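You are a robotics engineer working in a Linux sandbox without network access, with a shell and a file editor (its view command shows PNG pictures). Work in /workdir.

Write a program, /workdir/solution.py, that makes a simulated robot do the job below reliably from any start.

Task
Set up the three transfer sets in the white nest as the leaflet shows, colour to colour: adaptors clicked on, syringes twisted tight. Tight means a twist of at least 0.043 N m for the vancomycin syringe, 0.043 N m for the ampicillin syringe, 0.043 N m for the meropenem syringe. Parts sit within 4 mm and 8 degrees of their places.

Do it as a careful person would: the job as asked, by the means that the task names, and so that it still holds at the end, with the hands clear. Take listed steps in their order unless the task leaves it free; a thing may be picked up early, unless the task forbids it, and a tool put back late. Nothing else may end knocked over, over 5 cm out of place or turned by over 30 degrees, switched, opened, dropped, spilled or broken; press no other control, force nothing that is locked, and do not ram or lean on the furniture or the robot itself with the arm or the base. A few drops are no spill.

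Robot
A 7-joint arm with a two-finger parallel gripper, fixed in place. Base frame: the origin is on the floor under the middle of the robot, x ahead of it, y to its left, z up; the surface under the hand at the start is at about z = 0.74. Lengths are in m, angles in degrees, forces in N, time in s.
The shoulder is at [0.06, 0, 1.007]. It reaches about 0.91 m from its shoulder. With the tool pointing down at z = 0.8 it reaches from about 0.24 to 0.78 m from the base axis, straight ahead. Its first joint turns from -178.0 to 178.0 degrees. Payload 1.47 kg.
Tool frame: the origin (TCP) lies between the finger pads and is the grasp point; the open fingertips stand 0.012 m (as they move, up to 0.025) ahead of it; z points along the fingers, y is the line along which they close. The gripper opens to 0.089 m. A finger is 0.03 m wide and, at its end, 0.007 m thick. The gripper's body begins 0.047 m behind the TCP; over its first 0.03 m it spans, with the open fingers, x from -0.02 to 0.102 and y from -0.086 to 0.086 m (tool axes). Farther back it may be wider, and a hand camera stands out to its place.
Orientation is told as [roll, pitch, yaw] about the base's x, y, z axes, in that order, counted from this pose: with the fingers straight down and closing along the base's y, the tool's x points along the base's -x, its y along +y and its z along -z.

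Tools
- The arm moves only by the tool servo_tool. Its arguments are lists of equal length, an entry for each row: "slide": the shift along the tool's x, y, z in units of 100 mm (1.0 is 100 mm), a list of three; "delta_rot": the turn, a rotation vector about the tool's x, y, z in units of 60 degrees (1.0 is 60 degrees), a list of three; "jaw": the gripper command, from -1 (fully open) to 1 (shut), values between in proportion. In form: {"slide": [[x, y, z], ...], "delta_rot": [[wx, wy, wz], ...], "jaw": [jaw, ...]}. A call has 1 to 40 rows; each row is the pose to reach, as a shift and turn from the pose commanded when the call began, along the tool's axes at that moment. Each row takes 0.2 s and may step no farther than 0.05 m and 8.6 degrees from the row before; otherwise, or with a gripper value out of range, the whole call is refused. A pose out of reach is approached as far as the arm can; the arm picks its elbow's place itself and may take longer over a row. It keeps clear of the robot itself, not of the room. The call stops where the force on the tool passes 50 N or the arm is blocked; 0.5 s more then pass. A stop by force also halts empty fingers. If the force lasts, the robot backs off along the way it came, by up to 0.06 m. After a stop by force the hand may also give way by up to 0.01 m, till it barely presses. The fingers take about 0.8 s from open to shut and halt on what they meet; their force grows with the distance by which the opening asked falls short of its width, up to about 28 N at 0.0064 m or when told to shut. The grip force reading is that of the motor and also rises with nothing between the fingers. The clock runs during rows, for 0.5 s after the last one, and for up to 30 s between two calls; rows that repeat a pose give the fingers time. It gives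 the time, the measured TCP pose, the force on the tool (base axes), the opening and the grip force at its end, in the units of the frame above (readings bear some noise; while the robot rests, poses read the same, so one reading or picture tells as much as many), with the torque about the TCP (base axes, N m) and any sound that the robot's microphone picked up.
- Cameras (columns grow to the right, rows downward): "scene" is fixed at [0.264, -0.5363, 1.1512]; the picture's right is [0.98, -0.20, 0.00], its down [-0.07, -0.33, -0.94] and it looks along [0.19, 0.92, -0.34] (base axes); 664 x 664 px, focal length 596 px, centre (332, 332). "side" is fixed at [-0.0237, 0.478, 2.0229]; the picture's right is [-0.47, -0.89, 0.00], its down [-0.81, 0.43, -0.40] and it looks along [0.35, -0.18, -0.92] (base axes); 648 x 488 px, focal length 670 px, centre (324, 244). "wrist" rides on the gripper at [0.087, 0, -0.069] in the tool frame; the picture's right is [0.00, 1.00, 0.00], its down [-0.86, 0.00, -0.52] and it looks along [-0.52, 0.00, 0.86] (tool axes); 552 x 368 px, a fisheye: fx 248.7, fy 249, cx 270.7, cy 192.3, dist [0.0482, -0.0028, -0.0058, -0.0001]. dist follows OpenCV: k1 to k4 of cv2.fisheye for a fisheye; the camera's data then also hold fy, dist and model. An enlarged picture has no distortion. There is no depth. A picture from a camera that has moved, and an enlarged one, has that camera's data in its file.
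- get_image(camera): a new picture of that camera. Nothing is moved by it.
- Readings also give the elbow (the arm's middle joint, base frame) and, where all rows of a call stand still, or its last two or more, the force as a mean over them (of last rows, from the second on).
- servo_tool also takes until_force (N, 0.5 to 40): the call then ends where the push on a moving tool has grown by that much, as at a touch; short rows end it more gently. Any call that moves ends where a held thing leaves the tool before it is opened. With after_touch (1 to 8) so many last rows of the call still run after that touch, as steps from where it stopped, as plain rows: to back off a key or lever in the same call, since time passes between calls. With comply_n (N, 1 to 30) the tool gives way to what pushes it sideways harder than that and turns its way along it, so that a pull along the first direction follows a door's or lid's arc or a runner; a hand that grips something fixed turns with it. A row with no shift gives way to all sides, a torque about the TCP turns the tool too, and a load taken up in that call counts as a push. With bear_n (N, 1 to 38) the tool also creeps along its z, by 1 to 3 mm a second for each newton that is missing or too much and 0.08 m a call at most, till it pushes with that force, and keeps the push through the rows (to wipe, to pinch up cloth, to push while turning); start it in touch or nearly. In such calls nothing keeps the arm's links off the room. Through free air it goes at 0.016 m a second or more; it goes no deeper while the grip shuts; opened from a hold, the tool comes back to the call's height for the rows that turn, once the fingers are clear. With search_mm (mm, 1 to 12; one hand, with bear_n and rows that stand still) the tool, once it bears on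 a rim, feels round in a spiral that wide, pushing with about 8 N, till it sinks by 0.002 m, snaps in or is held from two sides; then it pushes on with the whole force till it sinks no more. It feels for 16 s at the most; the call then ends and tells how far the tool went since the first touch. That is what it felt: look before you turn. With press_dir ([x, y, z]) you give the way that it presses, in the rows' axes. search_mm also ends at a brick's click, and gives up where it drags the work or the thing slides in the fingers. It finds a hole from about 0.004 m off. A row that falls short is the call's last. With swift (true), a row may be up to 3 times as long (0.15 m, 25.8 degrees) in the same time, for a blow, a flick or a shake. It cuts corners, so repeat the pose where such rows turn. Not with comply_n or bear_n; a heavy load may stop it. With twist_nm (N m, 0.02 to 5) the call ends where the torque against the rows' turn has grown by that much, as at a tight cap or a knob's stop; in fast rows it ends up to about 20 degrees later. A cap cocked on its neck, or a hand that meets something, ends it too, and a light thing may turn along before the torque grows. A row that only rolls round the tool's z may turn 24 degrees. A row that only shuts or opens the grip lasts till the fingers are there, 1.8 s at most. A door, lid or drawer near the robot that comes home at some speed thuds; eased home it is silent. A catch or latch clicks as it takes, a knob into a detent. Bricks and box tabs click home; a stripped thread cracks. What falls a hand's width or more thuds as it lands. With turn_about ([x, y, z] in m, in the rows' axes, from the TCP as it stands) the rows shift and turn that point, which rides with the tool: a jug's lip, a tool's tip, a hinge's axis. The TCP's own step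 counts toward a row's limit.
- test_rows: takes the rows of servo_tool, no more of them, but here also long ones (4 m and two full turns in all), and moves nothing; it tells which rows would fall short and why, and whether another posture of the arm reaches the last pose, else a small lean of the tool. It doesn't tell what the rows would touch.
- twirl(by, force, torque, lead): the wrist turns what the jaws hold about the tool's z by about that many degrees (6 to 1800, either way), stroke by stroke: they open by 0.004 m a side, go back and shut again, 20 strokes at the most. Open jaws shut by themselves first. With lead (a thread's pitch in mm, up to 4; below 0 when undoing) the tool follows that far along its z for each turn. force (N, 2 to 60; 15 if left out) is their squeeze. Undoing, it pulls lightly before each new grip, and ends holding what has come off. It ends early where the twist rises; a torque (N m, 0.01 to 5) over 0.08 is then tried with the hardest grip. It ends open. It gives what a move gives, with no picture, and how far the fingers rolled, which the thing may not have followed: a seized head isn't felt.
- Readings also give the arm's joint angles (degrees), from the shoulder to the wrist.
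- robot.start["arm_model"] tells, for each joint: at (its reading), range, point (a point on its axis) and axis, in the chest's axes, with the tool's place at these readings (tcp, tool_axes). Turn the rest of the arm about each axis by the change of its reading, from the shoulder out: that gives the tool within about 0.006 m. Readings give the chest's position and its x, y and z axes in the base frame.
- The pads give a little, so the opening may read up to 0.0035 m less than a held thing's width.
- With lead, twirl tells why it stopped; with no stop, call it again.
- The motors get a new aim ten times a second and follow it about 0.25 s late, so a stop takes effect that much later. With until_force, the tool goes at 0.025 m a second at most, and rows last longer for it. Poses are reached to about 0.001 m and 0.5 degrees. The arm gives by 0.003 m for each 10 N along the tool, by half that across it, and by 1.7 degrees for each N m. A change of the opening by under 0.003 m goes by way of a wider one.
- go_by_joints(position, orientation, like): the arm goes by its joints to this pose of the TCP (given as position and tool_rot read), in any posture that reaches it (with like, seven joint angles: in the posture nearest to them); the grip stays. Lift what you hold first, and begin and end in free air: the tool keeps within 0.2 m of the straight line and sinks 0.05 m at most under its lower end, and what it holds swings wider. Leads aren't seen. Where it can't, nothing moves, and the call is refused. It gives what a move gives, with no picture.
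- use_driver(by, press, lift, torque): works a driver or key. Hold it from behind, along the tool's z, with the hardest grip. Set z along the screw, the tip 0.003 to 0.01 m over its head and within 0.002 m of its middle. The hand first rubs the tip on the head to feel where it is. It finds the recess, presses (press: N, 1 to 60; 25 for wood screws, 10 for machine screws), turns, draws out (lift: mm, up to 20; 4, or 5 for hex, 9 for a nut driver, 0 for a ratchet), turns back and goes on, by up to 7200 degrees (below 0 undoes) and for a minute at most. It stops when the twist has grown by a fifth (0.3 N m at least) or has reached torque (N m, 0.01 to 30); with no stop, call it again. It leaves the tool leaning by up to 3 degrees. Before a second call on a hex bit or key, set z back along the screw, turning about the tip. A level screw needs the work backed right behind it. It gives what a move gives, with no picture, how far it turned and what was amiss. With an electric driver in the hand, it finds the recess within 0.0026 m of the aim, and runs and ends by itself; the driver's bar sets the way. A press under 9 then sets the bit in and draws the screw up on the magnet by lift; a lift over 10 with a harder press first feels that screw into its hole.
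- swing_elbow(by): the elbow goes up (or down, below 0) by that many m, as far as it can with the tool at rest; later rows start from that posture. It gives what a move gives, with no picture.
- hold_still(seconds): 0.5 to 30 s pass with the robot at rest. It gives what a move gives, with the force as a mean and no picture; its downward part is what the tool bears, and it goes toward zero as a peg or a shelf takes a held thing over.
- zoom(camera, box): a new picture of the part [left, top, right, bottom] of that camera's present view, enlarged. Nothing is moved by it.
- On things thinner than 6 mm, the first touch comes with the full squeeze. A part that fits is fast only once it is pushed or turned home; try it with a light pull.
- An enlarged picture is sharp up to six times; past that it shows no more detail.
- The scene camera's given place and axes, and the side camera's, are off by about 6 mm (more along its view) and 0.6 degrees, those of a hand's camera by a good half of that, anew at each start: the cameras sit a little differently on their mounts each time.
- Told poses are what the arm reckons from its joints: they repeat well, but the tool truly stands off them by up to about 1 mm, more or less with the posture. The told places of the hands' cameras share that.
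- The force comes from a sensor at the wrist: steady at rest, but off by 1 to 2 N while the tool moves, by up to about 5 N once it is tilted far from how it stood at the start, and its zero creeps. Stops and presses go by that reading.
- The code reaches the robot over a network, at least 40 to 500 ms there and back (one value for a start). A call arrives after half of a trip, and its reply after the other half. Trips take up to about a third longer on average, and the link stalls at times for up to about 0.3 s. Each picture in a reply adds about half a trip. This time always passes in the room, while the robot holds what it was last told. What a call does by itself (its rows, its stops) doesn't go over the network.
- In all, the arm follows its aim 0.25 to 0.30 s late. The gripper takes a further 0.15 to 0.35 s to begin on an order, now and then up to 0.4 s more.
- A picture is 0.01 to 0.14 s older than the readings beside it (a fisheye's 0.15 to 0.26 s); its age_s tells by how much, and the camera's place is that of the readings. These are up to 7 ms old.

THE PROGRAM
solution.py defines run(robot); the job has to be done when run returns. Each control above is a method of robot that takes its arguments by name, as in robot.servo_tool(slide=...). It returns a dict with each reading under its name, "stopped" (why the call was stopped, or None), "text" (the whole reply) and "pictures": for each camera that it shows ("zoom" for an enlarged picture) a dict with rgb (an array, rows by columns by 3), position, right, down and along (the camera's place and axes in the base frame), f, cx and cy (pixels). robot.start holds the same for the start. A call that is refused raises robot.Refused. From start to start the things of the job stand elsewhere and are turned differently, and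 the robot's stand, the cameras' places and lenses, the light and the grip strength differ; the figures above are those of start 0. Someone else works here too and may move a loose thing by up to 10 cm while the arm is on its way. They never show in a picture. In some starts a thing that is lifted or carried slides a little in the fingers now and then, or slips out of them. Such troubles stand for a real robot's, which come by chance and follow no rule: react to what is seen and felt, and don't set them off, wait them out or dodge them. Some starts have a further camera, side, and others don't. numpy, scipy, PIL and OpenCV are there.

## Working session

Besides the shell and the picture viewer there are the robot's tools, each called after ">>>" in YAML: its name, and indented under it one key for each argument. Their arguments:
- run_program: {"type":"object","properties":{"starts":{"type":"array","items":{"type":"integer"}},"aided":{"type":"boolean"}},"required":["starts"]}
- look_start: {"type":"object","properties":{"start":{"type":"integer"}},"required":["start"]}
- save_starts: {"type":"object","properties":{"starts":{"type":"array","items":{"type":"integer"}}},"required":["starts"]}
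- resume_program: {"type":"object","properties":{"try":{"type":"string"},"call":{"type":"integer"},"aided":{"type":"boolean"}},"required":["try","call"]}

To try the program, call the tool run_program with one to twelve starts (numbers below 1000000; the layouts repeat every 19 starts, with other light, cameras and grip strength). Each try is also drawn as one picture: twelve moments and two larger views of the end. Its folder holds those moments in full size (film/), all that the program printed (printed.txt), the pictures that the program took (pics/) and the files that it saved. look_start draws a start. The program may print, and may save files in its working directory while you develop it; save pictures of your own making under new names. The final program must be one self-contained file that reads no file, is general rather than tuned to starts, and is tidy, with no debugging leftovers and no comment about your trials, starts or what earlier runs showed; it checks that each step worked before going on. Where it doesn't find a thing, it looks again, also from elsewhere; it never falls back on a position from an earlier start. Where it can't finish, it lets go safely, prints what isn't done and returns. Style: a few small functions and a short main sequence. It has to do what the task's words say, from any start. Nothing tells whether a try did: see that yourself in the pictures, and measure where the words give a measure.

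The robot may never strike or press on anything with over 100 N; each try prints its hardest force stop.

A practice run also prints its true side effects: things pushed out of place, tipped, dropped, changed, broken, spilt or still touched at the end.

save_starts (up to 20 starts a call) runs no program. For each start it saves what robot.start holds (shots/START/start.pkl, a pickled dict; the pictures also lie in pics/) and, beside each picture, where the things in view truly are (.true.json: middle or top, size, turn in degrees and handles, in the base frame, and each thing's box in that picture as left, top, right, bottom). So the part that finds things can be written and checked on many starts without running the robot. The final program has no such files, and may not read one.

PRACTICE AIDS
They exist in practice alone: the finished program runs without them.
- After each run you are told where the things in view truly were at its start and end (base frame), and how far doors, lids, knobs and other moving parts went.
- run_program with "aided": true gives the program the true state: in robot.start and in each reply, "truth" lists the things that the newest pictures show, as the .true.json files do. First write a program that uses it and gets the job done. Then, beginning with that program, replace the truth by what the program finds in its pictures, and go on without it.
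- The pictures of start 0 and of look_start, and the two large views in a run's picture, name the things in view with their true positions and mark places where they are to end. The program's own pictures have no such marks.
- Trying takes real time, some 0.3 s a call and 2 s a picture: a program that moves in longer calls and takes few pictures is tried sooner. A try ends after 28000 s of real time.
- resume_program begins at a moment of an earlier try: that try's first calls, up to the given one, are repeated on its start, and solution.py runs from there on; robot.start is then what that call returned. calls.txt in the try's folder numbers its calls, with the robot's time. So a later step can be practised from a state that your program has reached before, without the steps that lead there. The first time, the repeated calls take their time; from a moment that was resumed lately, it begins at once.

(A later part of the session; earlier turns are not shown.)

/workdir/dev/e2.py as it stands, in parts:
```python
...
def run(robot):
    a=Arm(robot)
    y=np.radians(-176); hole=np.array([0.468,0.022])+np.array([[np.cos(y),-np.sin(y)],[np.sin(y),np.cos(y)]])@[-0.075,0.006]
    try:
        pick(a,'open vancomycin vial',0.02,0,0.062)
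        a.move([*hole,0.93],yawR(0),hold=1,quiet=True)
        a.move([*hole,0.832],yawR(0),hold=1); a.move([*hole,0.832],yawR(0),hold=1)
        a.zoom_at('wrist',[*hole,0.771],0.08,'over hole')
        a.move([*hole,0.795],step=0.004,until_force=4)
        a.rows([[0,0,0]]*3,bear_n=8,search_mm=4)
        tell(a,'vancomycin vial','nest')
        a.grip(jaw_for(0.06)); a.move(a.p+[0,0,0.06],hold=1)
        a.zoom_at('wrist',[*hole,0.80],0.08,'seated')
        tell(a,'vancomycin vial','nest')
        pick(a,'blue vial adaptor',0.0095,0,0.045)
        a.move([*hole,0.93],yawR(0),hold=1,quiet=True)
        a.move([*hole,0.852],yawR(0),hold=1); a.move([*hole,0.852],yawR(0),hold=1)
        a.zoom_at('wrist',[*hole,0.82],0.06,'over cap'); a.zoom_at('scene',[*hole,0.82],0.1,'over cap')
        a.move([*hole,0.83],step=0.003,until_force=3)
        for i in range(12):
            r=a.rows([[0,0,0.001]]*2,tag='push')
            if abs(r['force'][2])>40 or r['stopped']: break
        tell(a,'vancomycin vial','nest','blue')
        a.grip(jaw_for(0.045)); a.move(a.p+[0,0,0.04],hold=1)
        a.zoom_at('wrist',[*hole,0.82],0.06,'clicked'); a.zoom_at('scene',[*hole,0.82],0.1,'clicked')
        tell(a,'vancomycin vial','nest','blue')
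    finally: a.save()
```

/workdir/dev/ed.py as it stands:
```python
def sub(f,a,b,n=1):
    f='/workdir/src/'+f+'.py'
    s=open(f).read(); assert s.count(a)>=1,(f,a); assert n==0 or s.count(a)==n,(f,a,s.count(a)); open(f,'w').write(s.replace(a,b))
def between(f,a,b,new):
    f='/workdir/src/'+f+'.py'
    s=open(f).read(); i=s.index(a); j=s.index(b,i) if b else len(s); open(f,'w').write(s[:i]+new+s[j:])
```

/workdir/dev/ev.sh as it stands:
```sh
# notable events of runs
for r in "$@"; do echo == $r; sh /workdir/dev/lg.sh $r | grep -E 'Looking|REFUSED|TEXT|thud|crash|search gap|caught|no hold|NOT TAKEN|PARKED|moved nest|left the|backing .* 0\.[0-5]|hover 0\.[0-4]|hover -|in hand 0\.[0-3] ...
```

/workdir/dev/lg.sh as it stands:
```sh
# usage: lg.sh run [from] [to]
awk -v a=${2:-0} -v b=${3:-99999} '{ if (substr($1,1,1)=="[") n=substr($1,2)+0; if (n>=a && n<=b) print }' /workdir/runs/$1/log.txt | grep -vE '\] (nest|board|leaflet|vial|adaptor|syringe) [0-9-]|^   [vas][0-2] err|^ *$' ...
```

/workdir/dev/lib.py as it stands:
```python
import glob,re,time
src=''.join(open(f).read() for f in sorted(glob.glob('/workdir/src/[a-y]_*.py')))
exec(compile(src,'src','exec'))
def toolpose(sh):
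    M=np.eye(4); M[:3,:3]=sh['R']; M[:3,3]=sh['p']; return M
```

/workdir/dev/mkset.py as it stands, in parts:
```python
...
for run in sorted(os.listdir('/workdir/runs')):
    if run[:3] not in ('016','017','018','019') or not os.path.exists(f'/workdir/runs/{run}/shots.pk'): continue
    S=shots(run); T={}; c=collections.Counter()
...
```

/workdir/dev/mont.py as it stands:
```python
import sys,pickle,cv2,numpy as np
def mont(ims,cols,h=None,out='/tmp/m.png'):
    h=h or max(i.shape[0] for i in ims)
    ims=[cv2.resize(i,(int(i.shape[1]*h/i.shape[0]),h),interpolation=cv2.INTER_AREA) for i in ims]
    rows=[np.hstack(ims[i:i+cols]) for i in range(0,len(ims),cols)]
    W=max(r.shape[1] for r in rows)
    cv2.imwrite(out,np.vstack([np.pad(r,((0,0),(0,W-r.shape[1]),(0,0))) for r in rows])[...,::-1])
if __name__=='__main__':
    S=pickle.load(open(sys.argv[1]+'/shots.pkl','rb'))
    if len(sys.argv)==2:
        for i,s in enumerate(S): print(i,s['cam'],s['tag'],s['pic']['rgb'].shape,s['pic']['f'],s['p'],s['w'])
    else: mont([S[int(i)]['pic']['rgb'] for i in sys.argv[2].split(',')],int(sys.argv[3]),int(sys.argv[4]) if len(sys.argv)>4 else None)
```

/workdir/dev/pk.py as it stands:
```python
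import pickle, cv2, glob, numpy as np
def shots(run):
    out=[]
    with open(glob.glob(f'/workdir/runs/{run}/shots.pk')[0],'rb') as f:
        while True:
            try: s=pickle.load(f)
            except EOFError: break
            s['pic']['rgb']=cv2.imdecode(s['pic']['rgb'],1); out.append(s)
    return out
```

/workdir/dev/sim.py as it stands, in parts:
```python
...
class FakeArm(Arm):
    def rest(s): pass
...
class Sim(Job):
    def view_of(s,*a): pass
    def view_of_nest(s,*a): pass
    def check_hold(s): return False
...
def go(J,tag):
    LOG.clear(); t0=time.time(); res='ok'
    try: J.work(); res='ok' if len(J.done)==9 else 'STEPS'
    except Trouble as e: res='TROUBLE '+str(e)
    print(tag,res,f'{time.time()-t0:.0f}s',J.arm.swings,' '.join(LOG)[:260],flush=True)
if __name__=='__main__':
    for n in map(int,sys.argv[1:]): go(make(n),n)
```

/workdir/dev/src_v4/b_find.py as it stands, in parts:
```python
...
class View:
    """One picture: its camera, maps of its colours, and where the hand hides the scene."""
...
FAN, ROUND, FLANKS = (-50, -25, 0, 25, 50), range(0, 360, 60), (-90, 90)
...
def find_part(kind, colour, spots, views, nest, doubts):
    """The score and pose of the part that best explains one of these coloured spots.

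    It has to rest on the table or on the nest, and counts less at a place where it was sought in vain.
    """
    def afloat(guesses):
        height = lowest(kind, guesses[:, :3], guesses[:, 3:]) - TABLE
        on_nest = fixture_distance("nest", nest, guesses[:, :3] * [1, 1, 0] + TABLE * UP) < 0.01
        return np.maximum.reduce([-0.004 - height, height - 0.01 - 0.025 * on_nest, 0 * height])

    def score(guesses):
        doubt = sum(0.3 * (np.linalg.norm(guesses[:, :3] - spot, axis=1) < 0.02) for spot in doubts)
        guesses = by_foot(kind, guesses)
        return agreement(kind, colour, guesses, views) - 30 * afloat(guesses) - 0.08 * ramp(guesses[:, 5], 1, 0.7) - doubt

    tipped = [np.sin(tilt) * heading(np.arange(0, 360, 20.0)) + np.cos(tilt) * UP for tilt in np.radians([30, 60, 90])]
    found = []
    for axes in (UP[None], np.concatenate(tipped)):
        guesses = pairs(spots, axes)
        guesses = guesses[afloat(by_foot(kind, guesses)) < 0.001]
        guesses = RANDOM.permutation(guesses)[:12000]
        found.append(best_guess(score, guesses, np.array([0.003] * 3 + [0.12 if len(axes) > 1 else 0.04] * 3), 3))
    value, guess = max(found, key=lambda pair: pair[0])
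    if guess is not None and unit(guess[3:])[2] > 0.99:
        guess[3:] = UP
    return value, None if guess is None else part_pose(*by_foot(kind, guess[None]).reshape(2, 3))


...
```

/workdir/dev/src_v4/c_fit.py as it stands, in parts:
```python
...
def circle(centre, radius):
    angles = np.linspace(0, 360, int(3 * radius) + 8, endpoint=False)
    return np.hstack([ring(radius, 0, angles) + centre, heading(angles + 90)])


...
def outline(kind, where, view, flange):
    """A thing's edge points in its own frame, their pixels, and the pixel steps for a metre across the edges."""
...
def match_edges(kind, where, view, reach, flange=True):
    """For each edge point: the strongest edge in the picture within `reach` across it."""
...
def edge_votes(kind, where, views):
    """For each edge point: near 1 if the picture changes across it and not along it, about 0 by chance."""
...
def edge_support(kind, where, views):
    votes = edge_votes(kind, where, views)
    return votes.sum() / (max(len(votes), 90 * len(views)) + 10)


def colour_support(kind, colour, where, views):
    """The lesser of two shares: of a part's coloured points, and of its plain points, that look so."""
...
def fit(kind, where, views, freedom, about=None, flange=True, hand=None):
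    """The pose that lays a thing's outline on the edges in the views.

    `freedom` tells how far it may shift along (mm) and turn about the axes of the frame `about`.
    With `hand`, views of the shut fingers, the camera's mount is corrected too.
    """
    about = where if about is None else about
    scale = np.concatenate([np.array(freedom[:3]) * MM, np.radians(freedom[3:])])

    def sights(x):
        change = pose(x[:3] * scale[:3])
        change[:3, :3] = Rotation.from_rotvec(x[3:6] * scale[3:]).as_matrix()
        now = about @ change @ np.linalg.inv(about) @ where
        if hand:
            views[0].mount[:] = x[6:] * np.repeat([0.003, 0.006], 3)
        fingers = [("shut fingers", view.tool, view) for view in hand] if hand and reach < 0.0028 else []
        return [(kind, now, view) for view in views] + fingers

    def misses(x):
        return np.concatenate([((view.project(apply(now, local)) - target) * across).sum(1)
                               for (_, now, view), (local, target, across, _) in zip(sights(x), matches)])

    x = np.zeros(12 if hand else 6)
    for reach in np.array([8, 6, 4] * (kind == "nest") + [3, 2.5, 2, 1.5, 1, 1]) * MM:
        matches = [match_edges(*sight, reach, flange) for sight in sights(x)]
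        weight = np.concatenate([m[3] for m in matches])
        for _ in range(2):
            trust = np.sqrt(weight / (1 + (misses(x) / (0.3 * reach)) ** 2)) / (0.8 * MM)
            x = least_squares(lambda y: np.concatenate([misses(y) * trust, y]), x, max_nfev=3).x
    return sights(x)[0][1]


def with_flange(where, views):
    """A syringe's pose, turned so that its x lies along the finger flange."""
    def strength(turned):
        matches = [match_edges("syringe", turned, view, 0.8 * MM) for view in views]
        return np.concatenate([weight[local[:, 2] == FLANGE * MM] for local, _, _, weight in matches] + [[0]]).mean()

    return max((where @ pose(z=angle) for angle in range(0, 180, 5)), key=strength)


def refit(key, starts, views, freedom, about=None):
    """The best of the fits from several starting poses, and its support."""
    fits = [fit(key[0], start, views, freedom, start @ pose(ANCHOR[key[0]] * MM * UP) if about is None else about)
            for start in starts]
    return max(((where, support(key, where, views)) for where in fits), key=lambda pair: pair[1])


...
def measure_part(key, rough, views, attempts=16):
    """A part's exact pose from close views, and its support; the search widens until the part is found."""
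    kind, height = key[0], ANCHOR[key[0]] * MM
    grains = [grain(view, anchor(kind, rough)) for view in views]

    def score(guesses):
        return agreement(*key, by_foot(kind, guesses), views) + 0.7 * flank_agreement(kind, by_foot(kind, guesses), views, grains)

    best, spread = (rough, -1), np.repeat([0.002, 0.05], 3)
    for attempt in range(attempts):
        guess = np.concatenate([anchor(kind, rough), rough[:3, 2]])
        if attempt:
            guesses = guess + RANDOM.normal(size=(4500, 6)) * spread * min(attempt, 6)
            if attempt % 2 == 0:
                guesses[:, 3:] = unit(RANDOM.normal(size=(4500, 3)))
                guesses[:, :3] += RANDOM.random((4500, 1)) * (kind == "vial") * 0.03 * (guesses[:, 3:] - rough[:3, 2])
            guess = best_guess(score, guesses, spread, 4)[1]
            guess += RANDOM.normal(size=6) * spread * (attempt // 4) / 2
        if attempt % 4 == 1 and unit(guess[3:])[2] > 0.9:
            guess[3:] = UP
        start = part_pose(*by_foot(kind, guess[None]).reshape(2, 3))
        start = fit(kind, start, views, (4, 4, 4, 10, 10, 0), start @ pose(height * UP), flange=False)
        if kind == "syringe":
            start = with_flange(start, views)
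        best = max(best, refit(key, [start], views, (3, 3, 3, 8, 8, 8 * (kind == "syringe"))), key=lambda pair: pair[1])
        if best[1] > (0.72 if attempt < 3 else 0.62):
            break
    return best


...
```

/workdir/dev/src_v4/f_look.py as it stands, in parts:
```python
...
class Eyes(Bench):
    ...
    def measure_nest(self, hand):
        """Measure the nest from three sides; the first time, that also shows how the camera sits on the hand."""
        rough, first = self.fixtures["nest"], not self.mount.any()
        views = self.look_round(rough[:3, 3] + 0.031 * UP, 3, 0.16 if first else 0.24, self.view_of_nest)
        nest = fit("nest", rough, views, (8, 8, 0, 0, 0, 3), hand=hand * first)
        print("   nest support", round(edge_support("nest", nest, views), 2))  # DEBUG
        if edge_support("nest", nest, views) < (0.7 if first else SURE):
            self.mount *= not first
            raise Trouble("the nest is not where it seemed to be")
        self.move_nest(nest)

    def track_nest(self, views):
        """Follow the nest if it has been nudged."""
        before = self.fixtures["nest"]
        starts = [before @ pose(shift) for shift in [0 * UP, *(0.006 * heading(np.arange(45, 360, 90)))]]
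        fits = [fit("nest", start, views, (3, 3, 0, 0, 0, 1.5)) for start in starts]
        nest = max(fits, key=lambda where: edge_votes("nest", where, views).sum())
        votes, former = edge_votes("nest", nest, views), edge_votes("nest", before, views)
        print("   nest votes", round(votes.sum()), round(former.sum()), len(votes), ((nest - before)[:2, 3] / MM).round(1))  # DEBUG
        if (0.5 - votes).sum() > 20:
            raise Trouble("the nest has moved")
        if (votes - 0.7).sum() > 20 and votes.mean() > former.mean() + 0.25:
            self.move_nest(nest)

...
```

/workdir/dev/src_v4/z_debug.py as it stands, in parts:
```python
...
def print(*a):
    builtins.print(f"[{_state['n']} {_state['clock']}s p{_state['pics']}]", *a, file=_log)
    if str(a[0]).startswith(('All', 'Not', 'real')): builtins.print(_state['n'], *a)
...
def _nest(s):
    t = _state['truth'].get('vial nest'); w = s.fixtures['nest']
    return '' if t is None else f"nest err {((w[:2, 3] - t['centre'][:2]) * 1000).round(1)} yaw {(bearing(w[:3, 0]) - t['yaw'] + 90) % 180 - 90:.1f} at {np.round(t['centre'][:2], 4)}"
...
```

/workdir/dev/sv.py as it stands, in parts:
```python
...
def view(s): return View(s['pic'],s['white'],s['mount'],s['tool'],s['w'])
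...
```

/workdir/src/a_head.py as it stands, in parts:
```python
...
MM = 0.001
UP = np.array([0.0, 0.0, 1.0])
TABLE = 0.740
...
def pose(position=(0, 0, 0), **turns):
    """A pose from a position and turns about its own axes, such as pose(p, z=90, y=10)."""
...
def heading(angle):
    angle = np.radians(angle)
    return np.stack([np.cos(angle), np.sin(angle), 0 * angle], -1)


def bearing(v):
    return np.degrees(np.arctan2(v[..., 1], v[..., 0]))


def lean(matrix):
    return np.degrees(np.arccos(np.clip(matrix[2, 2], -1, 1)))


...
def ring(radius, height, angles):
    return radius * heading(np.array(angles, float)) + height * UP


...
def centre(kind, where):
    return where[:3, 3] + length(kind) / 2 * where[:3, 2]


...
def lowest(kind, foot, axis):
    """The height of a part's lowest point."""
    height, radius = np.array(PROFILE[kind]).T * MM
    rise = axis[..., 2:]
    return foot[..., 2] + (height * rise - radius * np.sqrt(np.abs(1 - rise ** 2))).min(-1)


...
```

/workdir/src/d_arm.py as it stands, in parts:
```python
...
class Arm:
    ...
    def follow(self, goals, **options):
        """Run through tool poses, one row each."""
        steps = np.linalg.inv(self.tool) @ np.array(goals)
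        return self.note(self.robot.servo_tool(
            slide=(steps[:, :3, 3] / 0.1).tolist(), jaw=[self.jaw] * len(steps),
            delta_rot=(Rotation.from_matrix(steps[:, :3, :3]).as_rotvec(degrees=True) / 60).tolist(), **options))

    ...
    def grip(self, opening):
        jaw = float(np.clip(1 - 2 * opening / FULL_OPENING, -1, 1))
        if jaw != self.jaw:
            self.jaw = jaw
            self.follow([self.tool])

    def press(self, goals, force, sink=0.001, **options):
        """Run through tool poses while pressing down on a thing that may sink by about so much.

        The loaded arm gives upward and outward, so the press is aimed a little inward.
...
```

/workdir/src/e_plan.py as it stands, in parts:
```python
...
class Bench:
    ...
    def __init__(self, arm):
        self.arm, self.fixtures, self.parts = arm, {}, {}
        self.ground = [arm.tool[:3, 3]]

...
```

```bash
cd /workdir; W=140 sh dev/ev.sh 032_start38 | head -40
```

```text
== 032_start38
169 p48 no hold [-0.2993 -0.4568 -0.1246] 0.0288
170 p48 Looking again: the fingers did not get hold of the blue adaptor.
209 p61 moved nest err [1.2 0.7] yaw 0.6 at [0.468 0.022]
219 p64 moved nest err [0.2 0.3] yaw 0.4 at [0.468 0.022]
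240 p69 * go_by_joints the held thing left the tool; the commanded pose is now the measured one None [0.3, -0.9, 0.2] 
241 p69 Looking again: the blue adaptor slipped out.
243 p70 * go_by_joints the held thing left the tool; the commanded pose is now the measured one None [0.7, -0.9, 1.1] 
243 p70 Looking again: the arm did not arrive (the held thing left the tool; the commanded pose is now the measured one).
300 p89 moved nest err [1.6 0.8] yaw 0.6 at [0.468 0.022]
310 p92 moved nest err [0.1 0.5] yaw 0.5 at [0.468 0.022]
322 p96 backing ('adaptor', 0) 0.45
400 p116 backing ('adaptor', 0) 0.45
406 p118 backing ('adaptor', 0) 0.47
410 p119 hover 0.41
417 p121 backing ('adaptor', 0) 0.44
423 p123 backing ('adaptor', 0) 0.46
429 p123 no hold [0.2447 0.0299 -0.1319] 0.0288
430 p123 Looking again: the fingers did not get hold of the blue adaptor.
469 p136 moved nest err [1.6 0.5] yaw 0.3 at [0.468 0.022]
479 p139 moved nest err [0.2 0.4] yaw 0.4 at [0.468 0.022]
491 p143 backing ('adaptor', 0) 0.44
497 p145 backing ('adaptor', 0) 0.47
503 p147 backing ('adaptor', 0) 0.45
508 p148 hover 0.41
515 p150 backing ('adaptor', 0) 0.45
521 p152 backing ('adaptor', 0) 0.47
528 p152 no hold [-0.4505 0.2372 -0.3527] 0.0288
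529 p152 Looking again: the fingers did not get hold of the blue adaptor.
568 p165 moved nest err [1.3 0.8] yaw 0.5 at [0.468 0.022]
578 p168 moved nest err [0.1 0.4] yaw 0.5 at [0.468 0.022]
590 p172 backing ('adaptor', 0) 0.45
596 p174 backing ('adaptor', 0) 0.48
602 p176 backing ('adaptor', 0) 0.44
608 p178 backing ('adaptor', 0) 0.46
613 p179 hover 0.42
620 p181 backing ('adaptor', 0) 0.44
626 p183 backing ('adaptor', 0) 0.46
633 p183 no hold [-0.0734 -0.261 0.3311] 0.0288
634 p183 Looking again: the fingers did not get hold of the blue adaptor.
```

```bash
cd /workdir; sh dev/lg.sh 032_start38 150 430 | grep -vE "nest" | cut -c1-150 | head -50; cat dev/t14.py; cat dev/sv.py | head -40
```

```text
155 p45 backing ('vial', 0) 0.88
155 p45 INSPECT v0 err [0.4 0.5 0.3] lean 0.2/0
161 p47 backing ('adaptor', 0) 0.82
161 p47 INSPECT a0 err [-0.4 1. -0.2] lean 0.1/0
161 p47 grasp ('adaptor', 0) 0.02 (0, 0.015)
165 p48 hover 0.79
169 p48 no hold [-0.2993 -0.4568 -0.1246] 0.0288
170 p48 Looking again: the fingers did not get hold of the blue adaptor.
225 p66 review ('adaptor', 0) 0.1
225 p66 review ('vial', 0) 0.88
231 p68 backing ('adaptor', 0) 0.83
231 p68 INSPECT a0 err [0.6 1. 0.2] lean 0.0/0
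231 p68 grasp ('adaptor', 0) 0.03 (0, 0.015)
235 p69 hover 0.78
239 p69 TAKEN a0 err [0.3 0.8 -0.5] lean 0.1/0 w 0.0148 held [-0.0001 0. 0.0427] 179.9
240 p69 * go_by_joints the held thing left the tool; the commanded pose is now the measured one None [0.3, -0.9, 0.2] 
241 p69 Looking again: the blue adaptor slipped out.
243 p70 * go_by_joints the held thing left the tool; the commanded pose is now the measured one None [0.7, -0.9, 1.1] 
243 p70 Looking again: the arm did not arrive (the held thing left the tool; the commanded pose is now the measured one).
316 p94 review ('adaptor', 0) 0.13
316 p94 review ('vial', 0) 0.88
322 p96 backing ('adaptor', 0) 0.45
322 p96 INSPECT a0 err [-9.2 18.8 9.5] lean 66.6/116
329 p98 backing ('adaptor', 1) 0.81
329 p98 INSPECT a1 err [-0.9 1.1 0.4] lean 0.3/0
329 p98 grasp ('adaptor', 1) 0.02 (0, 0.015)
333 p99 hover 0.78
337 p99 TAKEN a1 err [-0.8 1.1 -0.] lean 0.2/0 w 0.0148 held [-0.0002 0. 0.0425] 179.9
341 p100 in hand 0.47 [0. -0. -1.2] 0.0
341 p100 HOLD a1 err [0.3 0.3 0.4] lean 0.2/0 q [3.4 -6.2 -1. 136.1 0. 50.1 2.9]
347 p101 touch gap 0.0009
348 p101 * servo_tool None snap [0.9, 0.2, 22.1] 
348 p101 click snap -0.0022 [0.3 0.6 21.9]
349 p101 unloaded -0.0020 [-0.6 -0.4 0.5]
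360 p105 backing ('adaptor', 1) 0.83
360 p105 INSPECT a1 err [-0.1 0.1 -0.] lean 0.2/0
366 p107 backing ('adaptor', 2) 0.79
366 p107 INSPECT a2 err [-0.2 1.5 0.1] lean 14.1/14
366 p107 grasp ('adaptor', 2) 0.74 (10, 0.015)
370 p108 hover 0.84
374 p108 TAKEN a2 err [-0.7 0.8 -0.9] lean 14.2/15 w 0.0148 held [0.0046 0. 0.0457] 170.1
378 p109 in hand 0.49 [0.1 -0.2 0.3] 0.1
378 p109 HOLD a2 err [0.4 0.7 -0.4] lean 0.2/1 q [1. -12.8 1.4 140.6 -0.6 62.1 -4.6]
381 p110 touch gap 0.0007
382 p110 * servo_tool None snap [1.8, -0.4, 22.1] 
382 p110 click snap -0.0033 [1.8 0. 21.7]
383 p110 unloaded -0.0032 [0. 0.1 0.3]
394 p114 backing ('adaptor', 2) 0.82
394 p114 INSPECT a2 err [0.1 0. -0.1] lean 0.6/1
400 p116 backing ('adaptor', 0) 0.45
from sv import *
S=shots(sys.argv[1]); a,b=int(sys.argv[2]),int(sys.argv[3])
ims=[]
for s in S:
    if a<=s['n']<=b and 'view_of' in s['stack']:
        v=view(s); k,W=s['cur'][:2]
        im=np.clip(v.rgb*150,0,255).astype(np.uint8)
        for p in outline(k[0],W,v,True)[1]: cv2.circle(im,tuple(int(round(x)) for x in p),1,(255,255,0),-1)
        cv2.putText(im,f"{s['n']} {k}",(5,20),0,0.6,(255,0,0),2); ims.append(im)
mont(ims[:8],4,330)
import sys; sys.path.insert(0,'/workdir/dev')
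from pk import *
from lib import *
from mont import mont
def key(n):
    c=0 if 'vanco' in n or 'blue' in n else 1 if 'ampi' in n or 'green' in n else 2 if 'mero' in n or 'red' in n else None
    if c is None: return None
    return ('adaptor' if 'adaptor' in n else 'syringe' if 'syringe' in n else 'vial',c)
def survey(run,k=0):
    S=shots(run); idx=[i for i,s in enumerate(S) if 'overview' in s['stack']]
    groups=[]
    for i in idx:
        if groups and groups[-1][-1]==i-1: groups[-1].append(i)
        else: groups.append([i])
    g=groups[k]; nxt=[s for s in S[g[-1]+1:] if 'measure_nest' not in s['stack']]
    ref=nxt[0] if nxt else S[-1]
    T={}
    for s in S[g[0]-1:g[-1]+1]:
        for t in s['truth'] or []: T[key(t['name']) or t['name']]=t
    views=[View(S[i]['pic'],ref['white'],ref['mount'],S[i]['tool'],S[i]['w']) for i in g]
    return views,T,ref,[S[i] for i in g]
def crops(views,p,half=0.06,size=130):
    out=[];m=[]
    for v in views:
        c=v.project(np.array([p],float))[0]; r=half*v.camera['f']/np.linalg.norm(v.eye-p)
        M=np.array([[2*r/size,0,c[0]-r],[0,2*r/size,c[1]-r]])
        f=lambda im:cv2.warpAffine(im,M,(size,size),flags=cv2.INTER_LINEAR|cv2.WARP_INVERSE_MAP)
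        out.append(f(np.clip(v.rgb*150,0,255).astype(np.uint8))); m.append(f(np.ascontiguousarray(v.maps[...,[2,1,0]])))
    return out,m
def view(s): return View(s['pic'],s['white'],s['mount'],s['tool'],s['w'])
def draw(v,kind,W,flange=False,col=(255,255,0),im=None):
    im=np.clip(v.rgb*150,0,255).astype(np.uint8) if im is None else im
    local,_=outline(kind,apply(np.linalg.inv(W),v.eye[None])[0],flange)
    for p in v.project(apply(W,local)): cv2.circle(im,tuple(int(round(x)) for x in p),1,col,-1)
    return im
```

```bash
cd /workdir/dev; export OMP_NUM_THREADS=1 OPENBLAS_NUM_THREADS=1; sed -n 164,172p ../runs/032_start38/calls.txt; sed -n 236,239p ../runs/032_start38/calls.txt; python3 t14.py 032_start38 396 424
```

```text
164 273.8 s hold_still
165 274.1 s zoom
166 275.8 s servo_tool
167 278.5 s servo_tool
168 280.2 s servo_tool
169 281.8 s servo_tool
170 283.6 s servo_tool
171 284.9 s hold_still
172 285.2 s get_image
236 389.5 s servo_tool
237 391.9 s servo_tool
238 393.3 s servo_tool
239 395.0 s servo_tool
```

View /tmp/m.png

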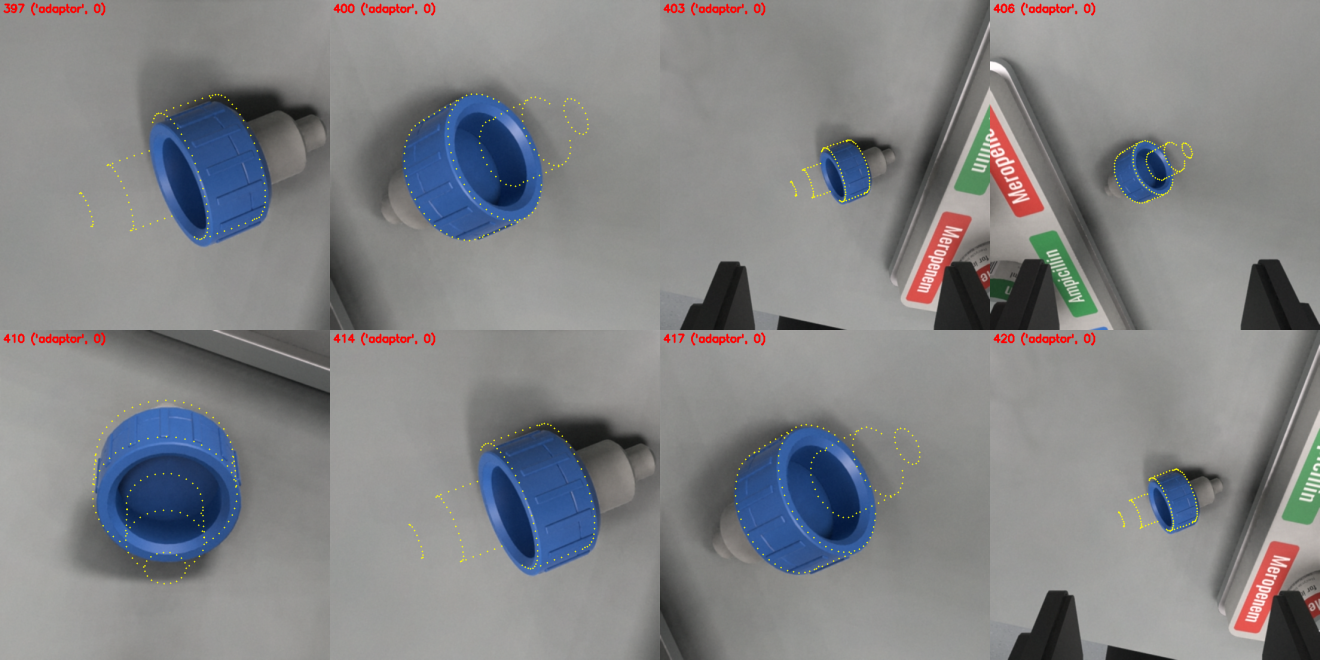

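```bash
cd /workdir/dev; export OMP_NUM_THREADS=1 OPENBLAS_NUM_THREADS=1; cat > t16.py <<'E'
from sv import *
import lib,sys; lib.print=lambda *a:None
np.set_printoptions(precision=2,suppress=True,linewidth=200)
def load(run):
    S=[]
    with open(f'/workdir/runs/{run}/shots.pk','rb') as f:
        for _ in range(16):
            s=pickle.load(f); s['pic']['rgb']=cv2.imdecode(s['pic']['rgb'],1); S.append(s)
    N=[s for s in S if 'view_of_nest' in s['stack']][:3]; O=[s for s in S if 'overview' in s['stack']]
    mount=np.zeros(6); white=N[0]['white']
    lens=None
    def mk(s):
        return View(s['pic'],white,mount,s['tool'],s['w'])
    T=[t for s in S for t in s['truth'] or [] if t['name']=='vial nest']
    return [mk(s) for s in N],[mk(s) for s in O][::2],N[0]['fixtures']['nest'],mount,T[0] if T else None
if __name__=='__main__':
  ims=[]
  for run in sys.argv[1:]:
    views,hand,rough,mount,t=load(run)
    nest=fit('nest',rough,views,(8,8,0,0,0,3),hand=hand)
    print(run,'rough err',(rough[:2,3]-t['centre'][:2])*1000,bearing(rough[:3,0])-t['yaw'],'fit err',(nest[:2,3]-t['centre'][:2])*1000,'mount',mount*1000,[round(edge_support('nest',nest,[v]),2) for v in views])
    for v in views:
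        im=np.clip(v.rgb*150,0,255).astype(np.uint8)
        for p in outline('nest',nest,v,True)[1]: cv2.circle(im,tuple(int(round(x)) for x in p),1,(255,255,0),-1)
        ims.append(im)
  mont(ims,3,380)
E
python3 t16.py 032_start39 032_start43
```

```text
032_start39 rough err [-5.64  5.86] 0.4617832388769614 fit err [-1.51  6.47] mount [ 3.26 -0.42  3.38 -1.65 -6.09  1.01] [np.float32(0.47), np.float32(0.91), np.float32(0.21)]
032_start43 rough err [-4.2   5.54] 1.1556262017407875 fit err [-3.75  3.26] mount [  3.28  -2.23   2.36  -6.26 -12.55   1.02] [np.float32(0.33), np.float32(0.92), np.float32(0.53)]
```

View /tmp/m.png

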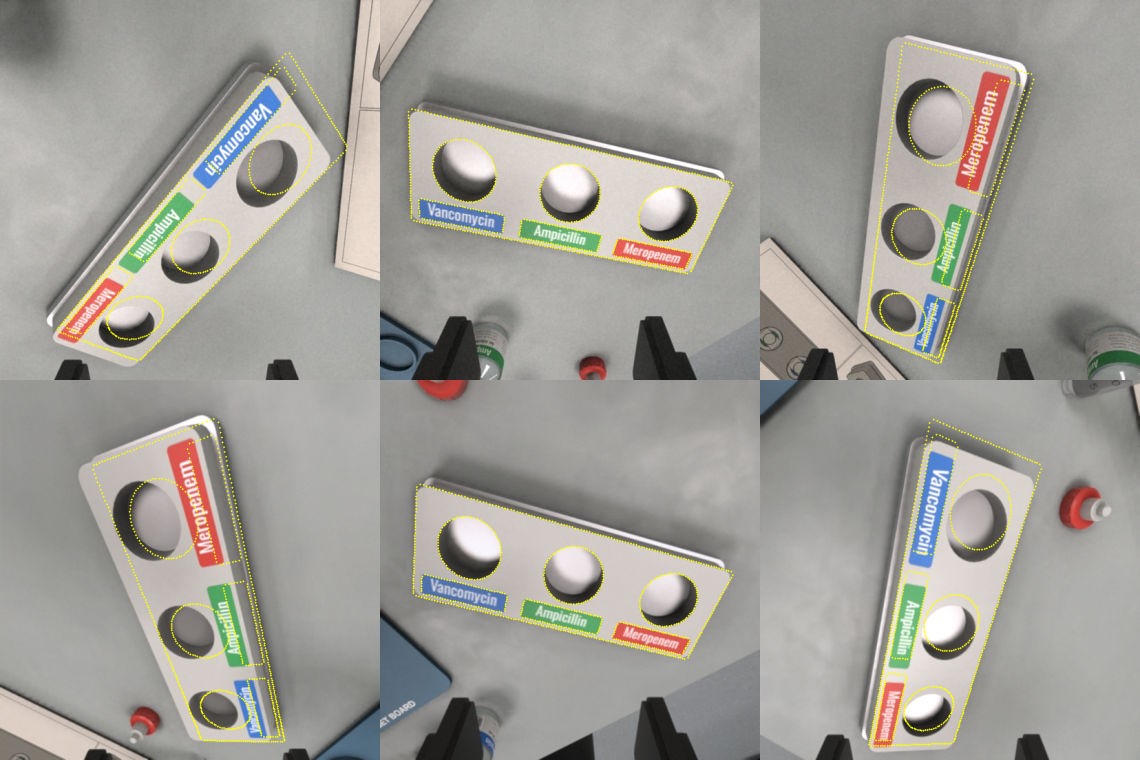

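```bash
cd /workdir/dev; export OMP_NUM_THREADS=1 OPENBLAS_NUM_THREADS=1; python3 - <<'E'
from ed import *
sub('c_fit','''    With `hand`, views of the shut fingers, the camera's mount is corrected too.
''','''    With `hand`, views of the shut fingers, the camera's mount is corrected too; as the views then
    disagree at first, the thing is sought in each of them alone.
''')
sub('c_fit','''    x = np.zeros(12 if hand else 6)
''','''    x = np.zeros(12 if hand else 6)
    matches = hand and [match_edges(kind, seek_nest(where, [view], 0.01), view, MM) for view in views]
''')
sub('c_fit','''        matches = [match_edges(*sight, reach, flange) for sight in sights(x)]
''','''        if not hand or reach < 0.005:
            matches = [match_edges(*sight, reach, flange) for sight in sights(x)]
''')
sub('c_fit','''def with_flange(''','''def seek_nest(rough, views, distance):
    """The best fit of the nest from a rough pose and from poses at some distance round it."""
    starts = [rough @ pose(shift) for shift in [0 * UP, *(distance * heading(np.arange(30, 360, 60)))]]
    fits = [fit("nest", start, views, np.array([1, 1, 0.5 * (not views[0].mount.any()), 0, 0, 0.3]) * distance / MM) for start in starts]
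    return max(fits, key=lambda where: edge_votes("nest", where, views).sum())


def with_flange(''')
between('f_look','        starts = [before @ pose(shift)','        votes, former','''        nest = seek_nest(before, views, 0.005)
''')
sub('f_look','''        nest = fit("nest", rough, views, (8, 8, 0, 0, 0, 3), hand=hand * first)
''','''        nest = fit("nest", rough, views, (8, 8, 0, 0, 0, 3), hand=hand) if first else seek_nest(rough, views, 0.008)
''')
sub('d_arm','''            self.follow([self.tool])

''','''            self.follow([self.tool])
            if abs(self.opening - opening) > 0.002:
                self.rest()

''')
E
cat > t17.py <<'E'
from t16 import *
rng=np.random.default_rng(int(sys.argv[1]))
for run in sys.argv[2:]:
    out=[]
    for trial in range(3):
        views,hand,rough,mount,t=load(run)
        if trial:
            d=rng.normal(size=3)*0.004; R=Rotation.from_rotvec(rng.normal(size=3)*0.008).as_matrix()
            for v in views+hand: v.eye=v.eye+v.axes.T@d; v.axes=R@v.axes
            rough=rough@pose(rng.normal(size=3)*[0.003,0.003,0],z=rng.normal())
        t0=time.time(); nest=fit('nest',rough,views,(8,8,0,0,0,3),hand=hand)
        out.append(f"{edge_support('nest',nest,views):.2f} {((nest[:2,3]-t['centre'][:2])*1000).round(1)}"+(f" m{(mount*1000).round(0)}" if not trial else f" |{np.linalg.norm(mount[:3])*1000:.0f}|"))
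    print(run,*out,f'{time.time()-t0:.0f}s',flush=True)
E
(python3 t17.py 1 032_start{38,39,41,42,43,44,45,46,48,50,51,53} > /tmp/a.txt 2>&1 & python3 t17.py 2 027_start{20,21,27,28,30,31,32,33,34,35,36,37} > /tmp/b.txt 2>&1; wait); cat /tmp/a.txt /tmp/b.txt | sed -E 's/ +/ /g'
```

```text
032_start38 0.94 [-0.4 0.4] m[ 3. 0. 0. -4. 2. 4.] 0.94 [-0.4 0.4] |6| 0.94 [-0.4 0.4] |5| 2s
032_start39 0.93 [0.9 0.5] m[-3. 1. 4. -2. -5. -2.] 0.93 [0.9 0.5] |10| 0.93 [0.9 0.5] |7| 2s
032_start41 0.92 [-0.9 -1.7] m[-2. 1. 2. 6. -0. 1.] 0.92 [-0.9 -1.7] |7| 0.92 [-0.9 -1.7] |6| 3s
032_start42 0.93 [-0.9 -0.8] m[ 5. -2. 6. 5. -4. -3.] 0.93 [-0.9 -0.8] |6| 0.93 [-0.9 -0.8] |11| 2s
032_start43 0.92 [ 0.5 -0.8] m[ -2. 3. 4. 3. -11. 4.] 0.92 [ 0.5 -0.8] |5| 0.92 [ 0.5 -0.8] |6| 2s
032_start44 0.92 [0. 0.5] m[-2. 1. 0. -4. 1. 4.] 0.92 [0. 0.5] |7| 0.92 [0. 0.5] |5| 2s
032_start45 0.93 [-0. 0.3] m[-0. -2. 1. 4. -2. -2.] 0.93 [-0.1 0.4] |13| 0.93 [-0.1 0.3] |2| 2s
032_start46 0.94 [-0.2 0.2] m[-1. 2. -0. -0. 3. 3.] 0.94 [-0.2 0.2] |10| 0.94 [-0.2 0.2] |5| 2s
032_start48 0.94 [-1.3 -1.4] m[-0. -2. 2. -5. -6. -4.] 0.94 [-1.3 -1.4] |4| 0.94 [-1.3 -1.4] |3| 2s
032_start50 0.94 [-0.4 -0.4] m[ 3. -2. -6. -1. -10. 4.] 0.94 [-0.4 -0.4] |10| 0.94 [-0.3 -0.3] |3| 1s
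032_start51 0.93 [-0.4 0.1] m[ 0. 2. -2. 1. -3. 4.] 0.93 [-0.4 0.1] |14| 0.93 [-0.4 0.1] |3| 1s
032_start53 0.94 [0.1 1.8] m[-0. -1. -0. 4. -4. 7.] 0.94 [0.1 1.8] |3| 0.94 [0.1 1.8] |2| 2s
027_start20 0.92 [ 1.3 -1.1] m[-0. -1. -3. 5. -8. 4.] 0.92 [ 1.3 -1.1] |6| 0.92 [ 1.3 -1.1] |6| 2s
027_start21 0.94 [-0.4 -1.1] m[ 2. -2. 2. 0. -4. -2.] 0.94 [-0.4 -1.1] |7| 0.94 [-0.4 -1.1] |9| 2s
027_start27 0.94 [ 0.3 -0.2] m[-2. 1. 2. 0. -4. 2.] 0.94 [ 0.3 -0.2] |8| 0.94 [ 0.3 -0.2] |5| 3s
027_start28 0.94 [-0.7 -0.4] m[2. 5. 4. 6. 5. 1.] 0.94 [-0.7 -0.4] |7| 0.94 [-0.7 -0.4] |9| 2s
027_start30 0.93 [-0.7 0.1] m[-3. -1. -4. 1. 6. 5.] 0.93 [-0.7 0.1] |5| 0.93 [-0.7 0.1] |6| 2s
027_start31 0.94 [0.2 0.2] m[ 3. 1. -4. 2. -0. 4.] 0.94 [0.2 0.2] |3| 0.94 [0.2 0.3] |8| 2s
027_start32 0.94 [0.3 0. ] m[-2. 0. -5. 2. -3. -0.] 0.94 [0.3 0. ] |7| 0.94 [0.3 0. ] |4| 2s
027_start33 0.92 [ 0.3 -1.5] m[ 1. 4. -7. 4. -1. 10.] 0.92 [ 0.3 -1.5] |11| 0.92 [ 0.3 -1.5] |13| 2s
027_start34 0.93 [ 0.6 -0.2] m[3. 2. 3. 6. 2. 7.] 0.93 [ 0.6 -0.1] |4| 0.93 [ 0.6 -0.1] |5| 2s
027_start35 0.92 [-0.7 0.4] m[ 0. 0. 5. -3. 9. -8.] 0.91 [-0.7 0.4] |6| 0.91 [-0.7 0.4] |6| 1s
027_start36 0.93 [-0.4 -1. ] m[-3. 1. -2. 3. 1. -5.] 0.93 [-0.4 -1. ] |3| 0.93 [-0.4 -1. ] |4| 2s
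027_start37 0.94 [0.4 1.1] m[-1. 2. -3. 1. -7. 4.] 0.94 [0.4 1.1] |11| 0.94 [0.4 1.1] |15| 2s
```

```bash
cd /workdir/dev; export OMP_NUM_THREADS=1 OPENBLAS_NUM_THREADS=1; python3 - <<'E'
from ed import *
sub('c_fit','np.array([1, 1, 0.5 * (not views[0].mount.any()), 0, 0, 0.3]) * distance / MM','np.array([1, 1, 0, 0, 0, 0.3]) * distance / MM')
sub('c_fit','''        best = max(best, refit(key, [start], views, (3, 3, 3, 8, 8, 8 * (kind == "syringe"))), key=lambda pair: pair[1])
''','''        reversed_skirt = [start @ pose(15 * MM * UP, x=180)] * (kind == "adaptor" and lean(start) > 30)
        best = max(best, refit(key, [start, *reversed_skirt], views, (3, 3, 3, 8, 8, 8 * (kind == "syringe"))), key=lambda pair: pair[1])
''')
sub('b_find','np.radians([30, 60, 90])]','np.radians([30, 60, 90] + [115] * (kind == "adaptor"))]')
E
cat t15.py; cat > t18.py <<'E'
from sv import *
import lib; lib.print=lambda *a:None
np.set_printoptions(precision=1,suppress=True,linewidth=200)
S=[s for s in shots('032_start38') if 'view_of' in s['stack'] and s['cur'][0]==('adaptor',0) and 316<s['n']<530]
ims=[]
i=0
while i<len(S)-1:
    if 'take' in S[i]['stack'][-3:]: i+=1; continue
    P=S[i:i+2]; i+=2
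    V=[view(s) for s in P]; k,W=P[0]['cur'][:2]; t=[t for s in P for t in s['truth'] if t['name']=='blue vial adaptor'][0]
    w,b=measure_part(k,W,V)
    print(P[0]['n'],round(lean(W)),'->',round(b,2),round(lean(w),1),t['tilt'],(centre('adaptor',w)-t['centre'])*1000, round(edge_support('adaptor',w,V),2), round(colour_support(*k,w,V),2), 'lowest',round((lowest('adaptor',w[:3,3],w[:3,2])-TABLE)*1000,1))
    for v in V:
        im=np.clip(v.rgb*150,0,255).astype(np.uint8)
        for p in outline(k[0],w,v,True)[1]: cv2.circle(im,tuple(int(round(x)) for x in p),1,(255,255,0),-1)
        ims.append(im)
mont(ims[:4],4,400)
E
python3 t18.py & python3 t17.py 3 032_start{39,41,43,50} 027_start{33,35,37} | sed -E 's/ +/ /g'; wait
```

```text
from sv import *
np.set_printoptions(precision=2,suppress=True,linewidth=200)
import os
def cases():
    out=[]
    for run in sorted(glob.glob('/workdir/runs/023*')+glob.glob('/workdir/runs/019*')):
        S=[s for s in shots(run.split('/')[-1]) if 'view_of' in s['stack'] and 'inspect' in s['stack'] or 'look_round' in s['stack'] and 'view_of' in s['stack']]
        i=0
        while i<len(S)-1:
            a,b=S[i],S[i+1]
            if a['cur'][0]==b['cur'][0] and b['n']-a['n']<8:
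                T={key(t['name']):t for t in (a['truth'] or [])+(b['truth'] or [])}
                k=a['cur'][0]
                if k in T and np.linalg.norm(np.array(T[k]['centre'])-centre(k[0],a['cur'][1]))<0.05 and (T[k]['tilt']>8 or len(out)%1==0 and (a['n']%7==0)): out.append((run[-11:],a,b,T[k]))
                i+=2
            else: i+=1
    return out
if not os.path.exists('c15.pk'): pickle.dump(cases(),open('c15.pk','wb'))
C=pickle.load(open('c15.pk','rb')); print(len(C))
rng=np.random.default_rng(1)
for run,a,b,t in C[int(sys.argv[1])::int(sys.argv[2])]:
    k,W=a['cur'][:2]; V=[view(a),view(b)]; res=[]
    for rep in range(2):
        R=W
        if rep:
            ax=unit(rng.normal(size=3)); ax[2]=abs(ax[2]); R=part_pose(anchor(k[0],W)+rng.normal(size=3)*0.002-ANCHOR[k[0]]*MM*ax,ax)
        t0=time.time(); w,s=measure_part(k,R,V)
        res.append(f"{s:.2f} e{np.linalg.norm(centre(k[0],w)-t['centre'])/MM:.1f} l{lean(w)-t['tilt']:.1f} {time.time()-t0:.0f}s"+(' BAD' if s<0.5 or np.linalg.norm(centre(k[0],w)-t['centre'])>0.003 else ''))
    print(run,a['n'],k,t['tilt'],res,flush=True)
032_start39 0.93 [0.9 0.5] m[-3. 1. 4. -2. -5. -2.] 0.39 [0.7 5.2] |10| 0.93 [0.9 0.5] |4| 2s
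032_start41 0.92 [-0.9 -1.7] m[-2. 1. 2. 6. -0. 1.] 0.92 [-0.9 -1.7] |8| 0.92 [-0.9 -1.7] |8| 1s
032_start43 0.92 [ 0.5 -0.8] m[ -2. 3. 4. 3. -11. 4.] 0.92 [ 0.5 -0.8] |7| 0.92 [ 0.5 -0.8] |7| 1s
032_start50 0.94 [-0.4 -0.4] m[ 3. -2. -6. -1. -10. 4.] 0.94 [-0.4 -0.4] |10| 0.94 [-0.4 -0.4] |6| 1s
027_start33 0.92 [ 0.3 -1.5] m[ 1. 4. -7. 4. -1. 10.] 0.92 [ 0.3 -1.5] |11| 0.92 [ 0.3 -1.5] |7| 2s
027_start35 0.92 [-0.7 0.4] m[ 0. 0. 5. -3. 9. -8.] 0.92 [-0.7 0.4] |5| 0.91 [-0.7 0.4] |9| 1s
027_start37 0.94 [0.4 1.1] m[-1. 2. -3. 1. -7. 4.] 0.94 [0.4 1.1] |6| 0.94 [0.4 1.1] |7| 1sTraceback (most recent call last):
  File "/workdir/dev/t18.py", line 11, in <module>
    w,b=measure_part(k,W,V)
        ~~~~~~~~~~~~^^^^^^^
  File "src", line 656, in measure_part
TypeError: can't multiply sequence by non-int of type 'numpy.bool'
```

View /tmp/m.png

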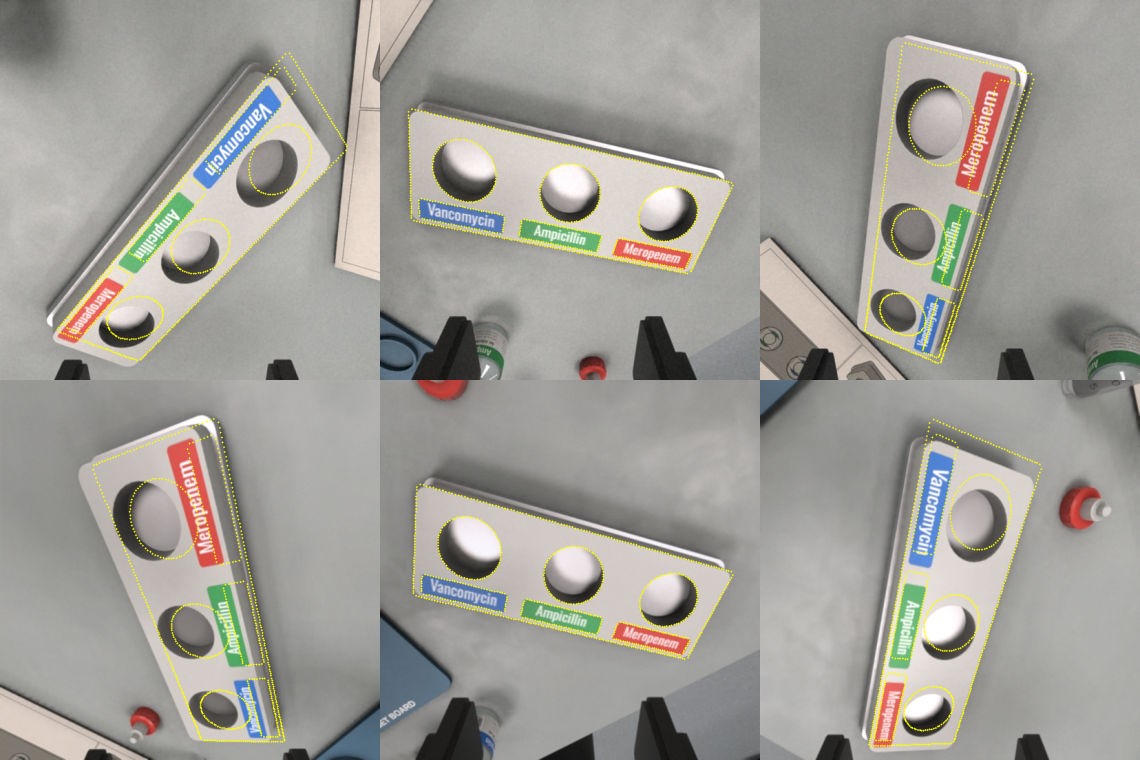

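```bash
cd /workdir/dev; export OMP_NUM_THREADS=1 OPENBLAS_NUM_THREADS=1; python3 - <<'E'
from ed import *
between('c_fit','def seek_nest(','def with_flange(','''def seek_nest(rough, views, distances, rise=0):
    """The best fit of the nest from a rough pose and from poses at these distances (mm) round it."""
    shifts = np.concatenate([[0 * UP]] + [ring(distance, 0, ROUND) for distance in distances]) * MM
    fits = [fit("nest", rough @ pose(shift), views, (distances[0], distances[0], rise, 0, 0, distances[0] / 3)) for shift in shifts]
    return max(fits, key=lambda where: edge_votes("nest", where, views).sum())


''')
sub('c_fit','seek_nest(where, [view], 0.01)','seek_nest(where, [view], (9, 17), 5)')
sub('f_look','seek_nest(before, views, 0.005)','seek_nest(before, views, [5])')
sub('f_look','seek_nest(rough, views, 0.008)','seek_nest(rough, views, [8])')
sub('c_fit','''        reversed_skirt = [start @ pose(15 * MM * UP, x=180)] * (kind == "adaptor" and lean(start) > 30)
        best = max(best, refit(key, [start, *reversed_skirt], views,''','''        either_way = [start, start @ pose(15 * MM * UP, x=180)] if kind == "adaptor" and lean(start) > 30 else [start]
        best = max(best, refit(key, either_way, views,''')
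E
python3 t18.py & python3 t17.py 3 032_start{39,41,43,50,39,39,43} | sed -E 's/ +/ /g'; wait
```

```text
319 34 -> 0.76 116.0 116 [-0.7  0.9  2.6] 0.76 0.86 lowest 2.0
397 67 -> 0.75 115.8 116 [-0.7  0.9  2.2] 0.75 0.88 lowest 1.6
403 67 -> 0.75 116.0 116 [-0.8  1.   2. ] 0.75 0.86 lowest 1.3
410 66 -> 0.62 113.1 116 [-1.3  0.6 -0.7] 0.62 0.88 lowest -1.3
417 66 -> 0.76 115.9 116 [-0.6  0.8  2.4] 0.76 0.85 lowest 1.8
423 66 -> 0.74 116.1 116 [-0.7  0.7  2.4] 0.74 0.85 lowest 1.8
491 77 -> 0.76 116.0 116 [-0.6  1.   2.5] 0.76 0.85 lowest 1.9
497 77 -> 0.76 116.3 116 [-0.7  1.   2.7] 0.76 0.83 lowest 2.0
503 66 -> 0.58 111.4 116 [-0.3  1.   0.2] 0.58 0.84 lowest -0.7
512 67 -> 0.75 116.0 116 [-0.7  0.8  2.3] 0.75 0.89 lowest 1.7
518 67 -> 0.75 115.9 116 [-0.7  1.   2.2] 0.75 0.87 lowest 1.6
032_start39 0.93 [0.9 0.5] m[-3. 1. 4. -2. -5. -2.] 0.93 [0.9 0.5] |12| 0.93 [0.9 0.5] |4| 2s
032_start41 0.92 [-0.9 -1.7] m[-2. 1. 2. 6. -0. 1.] 0.92 [-0.9 -1.7] |8| 0.92 [-0.9 -1.7] |8| 2s
032_start43 0.92 [ 0.5 -0.8] m[ -2. 3. 4. 3. -11. 4.] 0.92 [ 0.5 -0.8] |7| 0.92 [ 0.5 -0.8] |7| 3s
032_start50 0.94 [-0.4 -0.4] m[ 3. -2. -6. -1. -10. 4.] 0.94 [-0.4 -0.4] |10| 0.94 [-0.4 -0.4] |6| 2s
032_start39 0.93 [0.9 0.5] m[-3. 1. 4. -2. -5. -2.] 0.93 [0.9 0.5] |9| 0.93 [0.9 0.5] |8| 2s
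032_start39 0.93 [0.9 0.5] m[-3. 1. 4. -2. -5. -2.] 0.93 [0.9 0.5] |6| 0.92 [0.9 0.5] |9| 2s
032_start43 0.92 [ 0.5 -0.8] m[ -2. 3. 4. 3. -11. 4.] 0.92 [ 0.5 -0.8] |8| 0.92 [ 0.5 -0.8] |4| 2s
```

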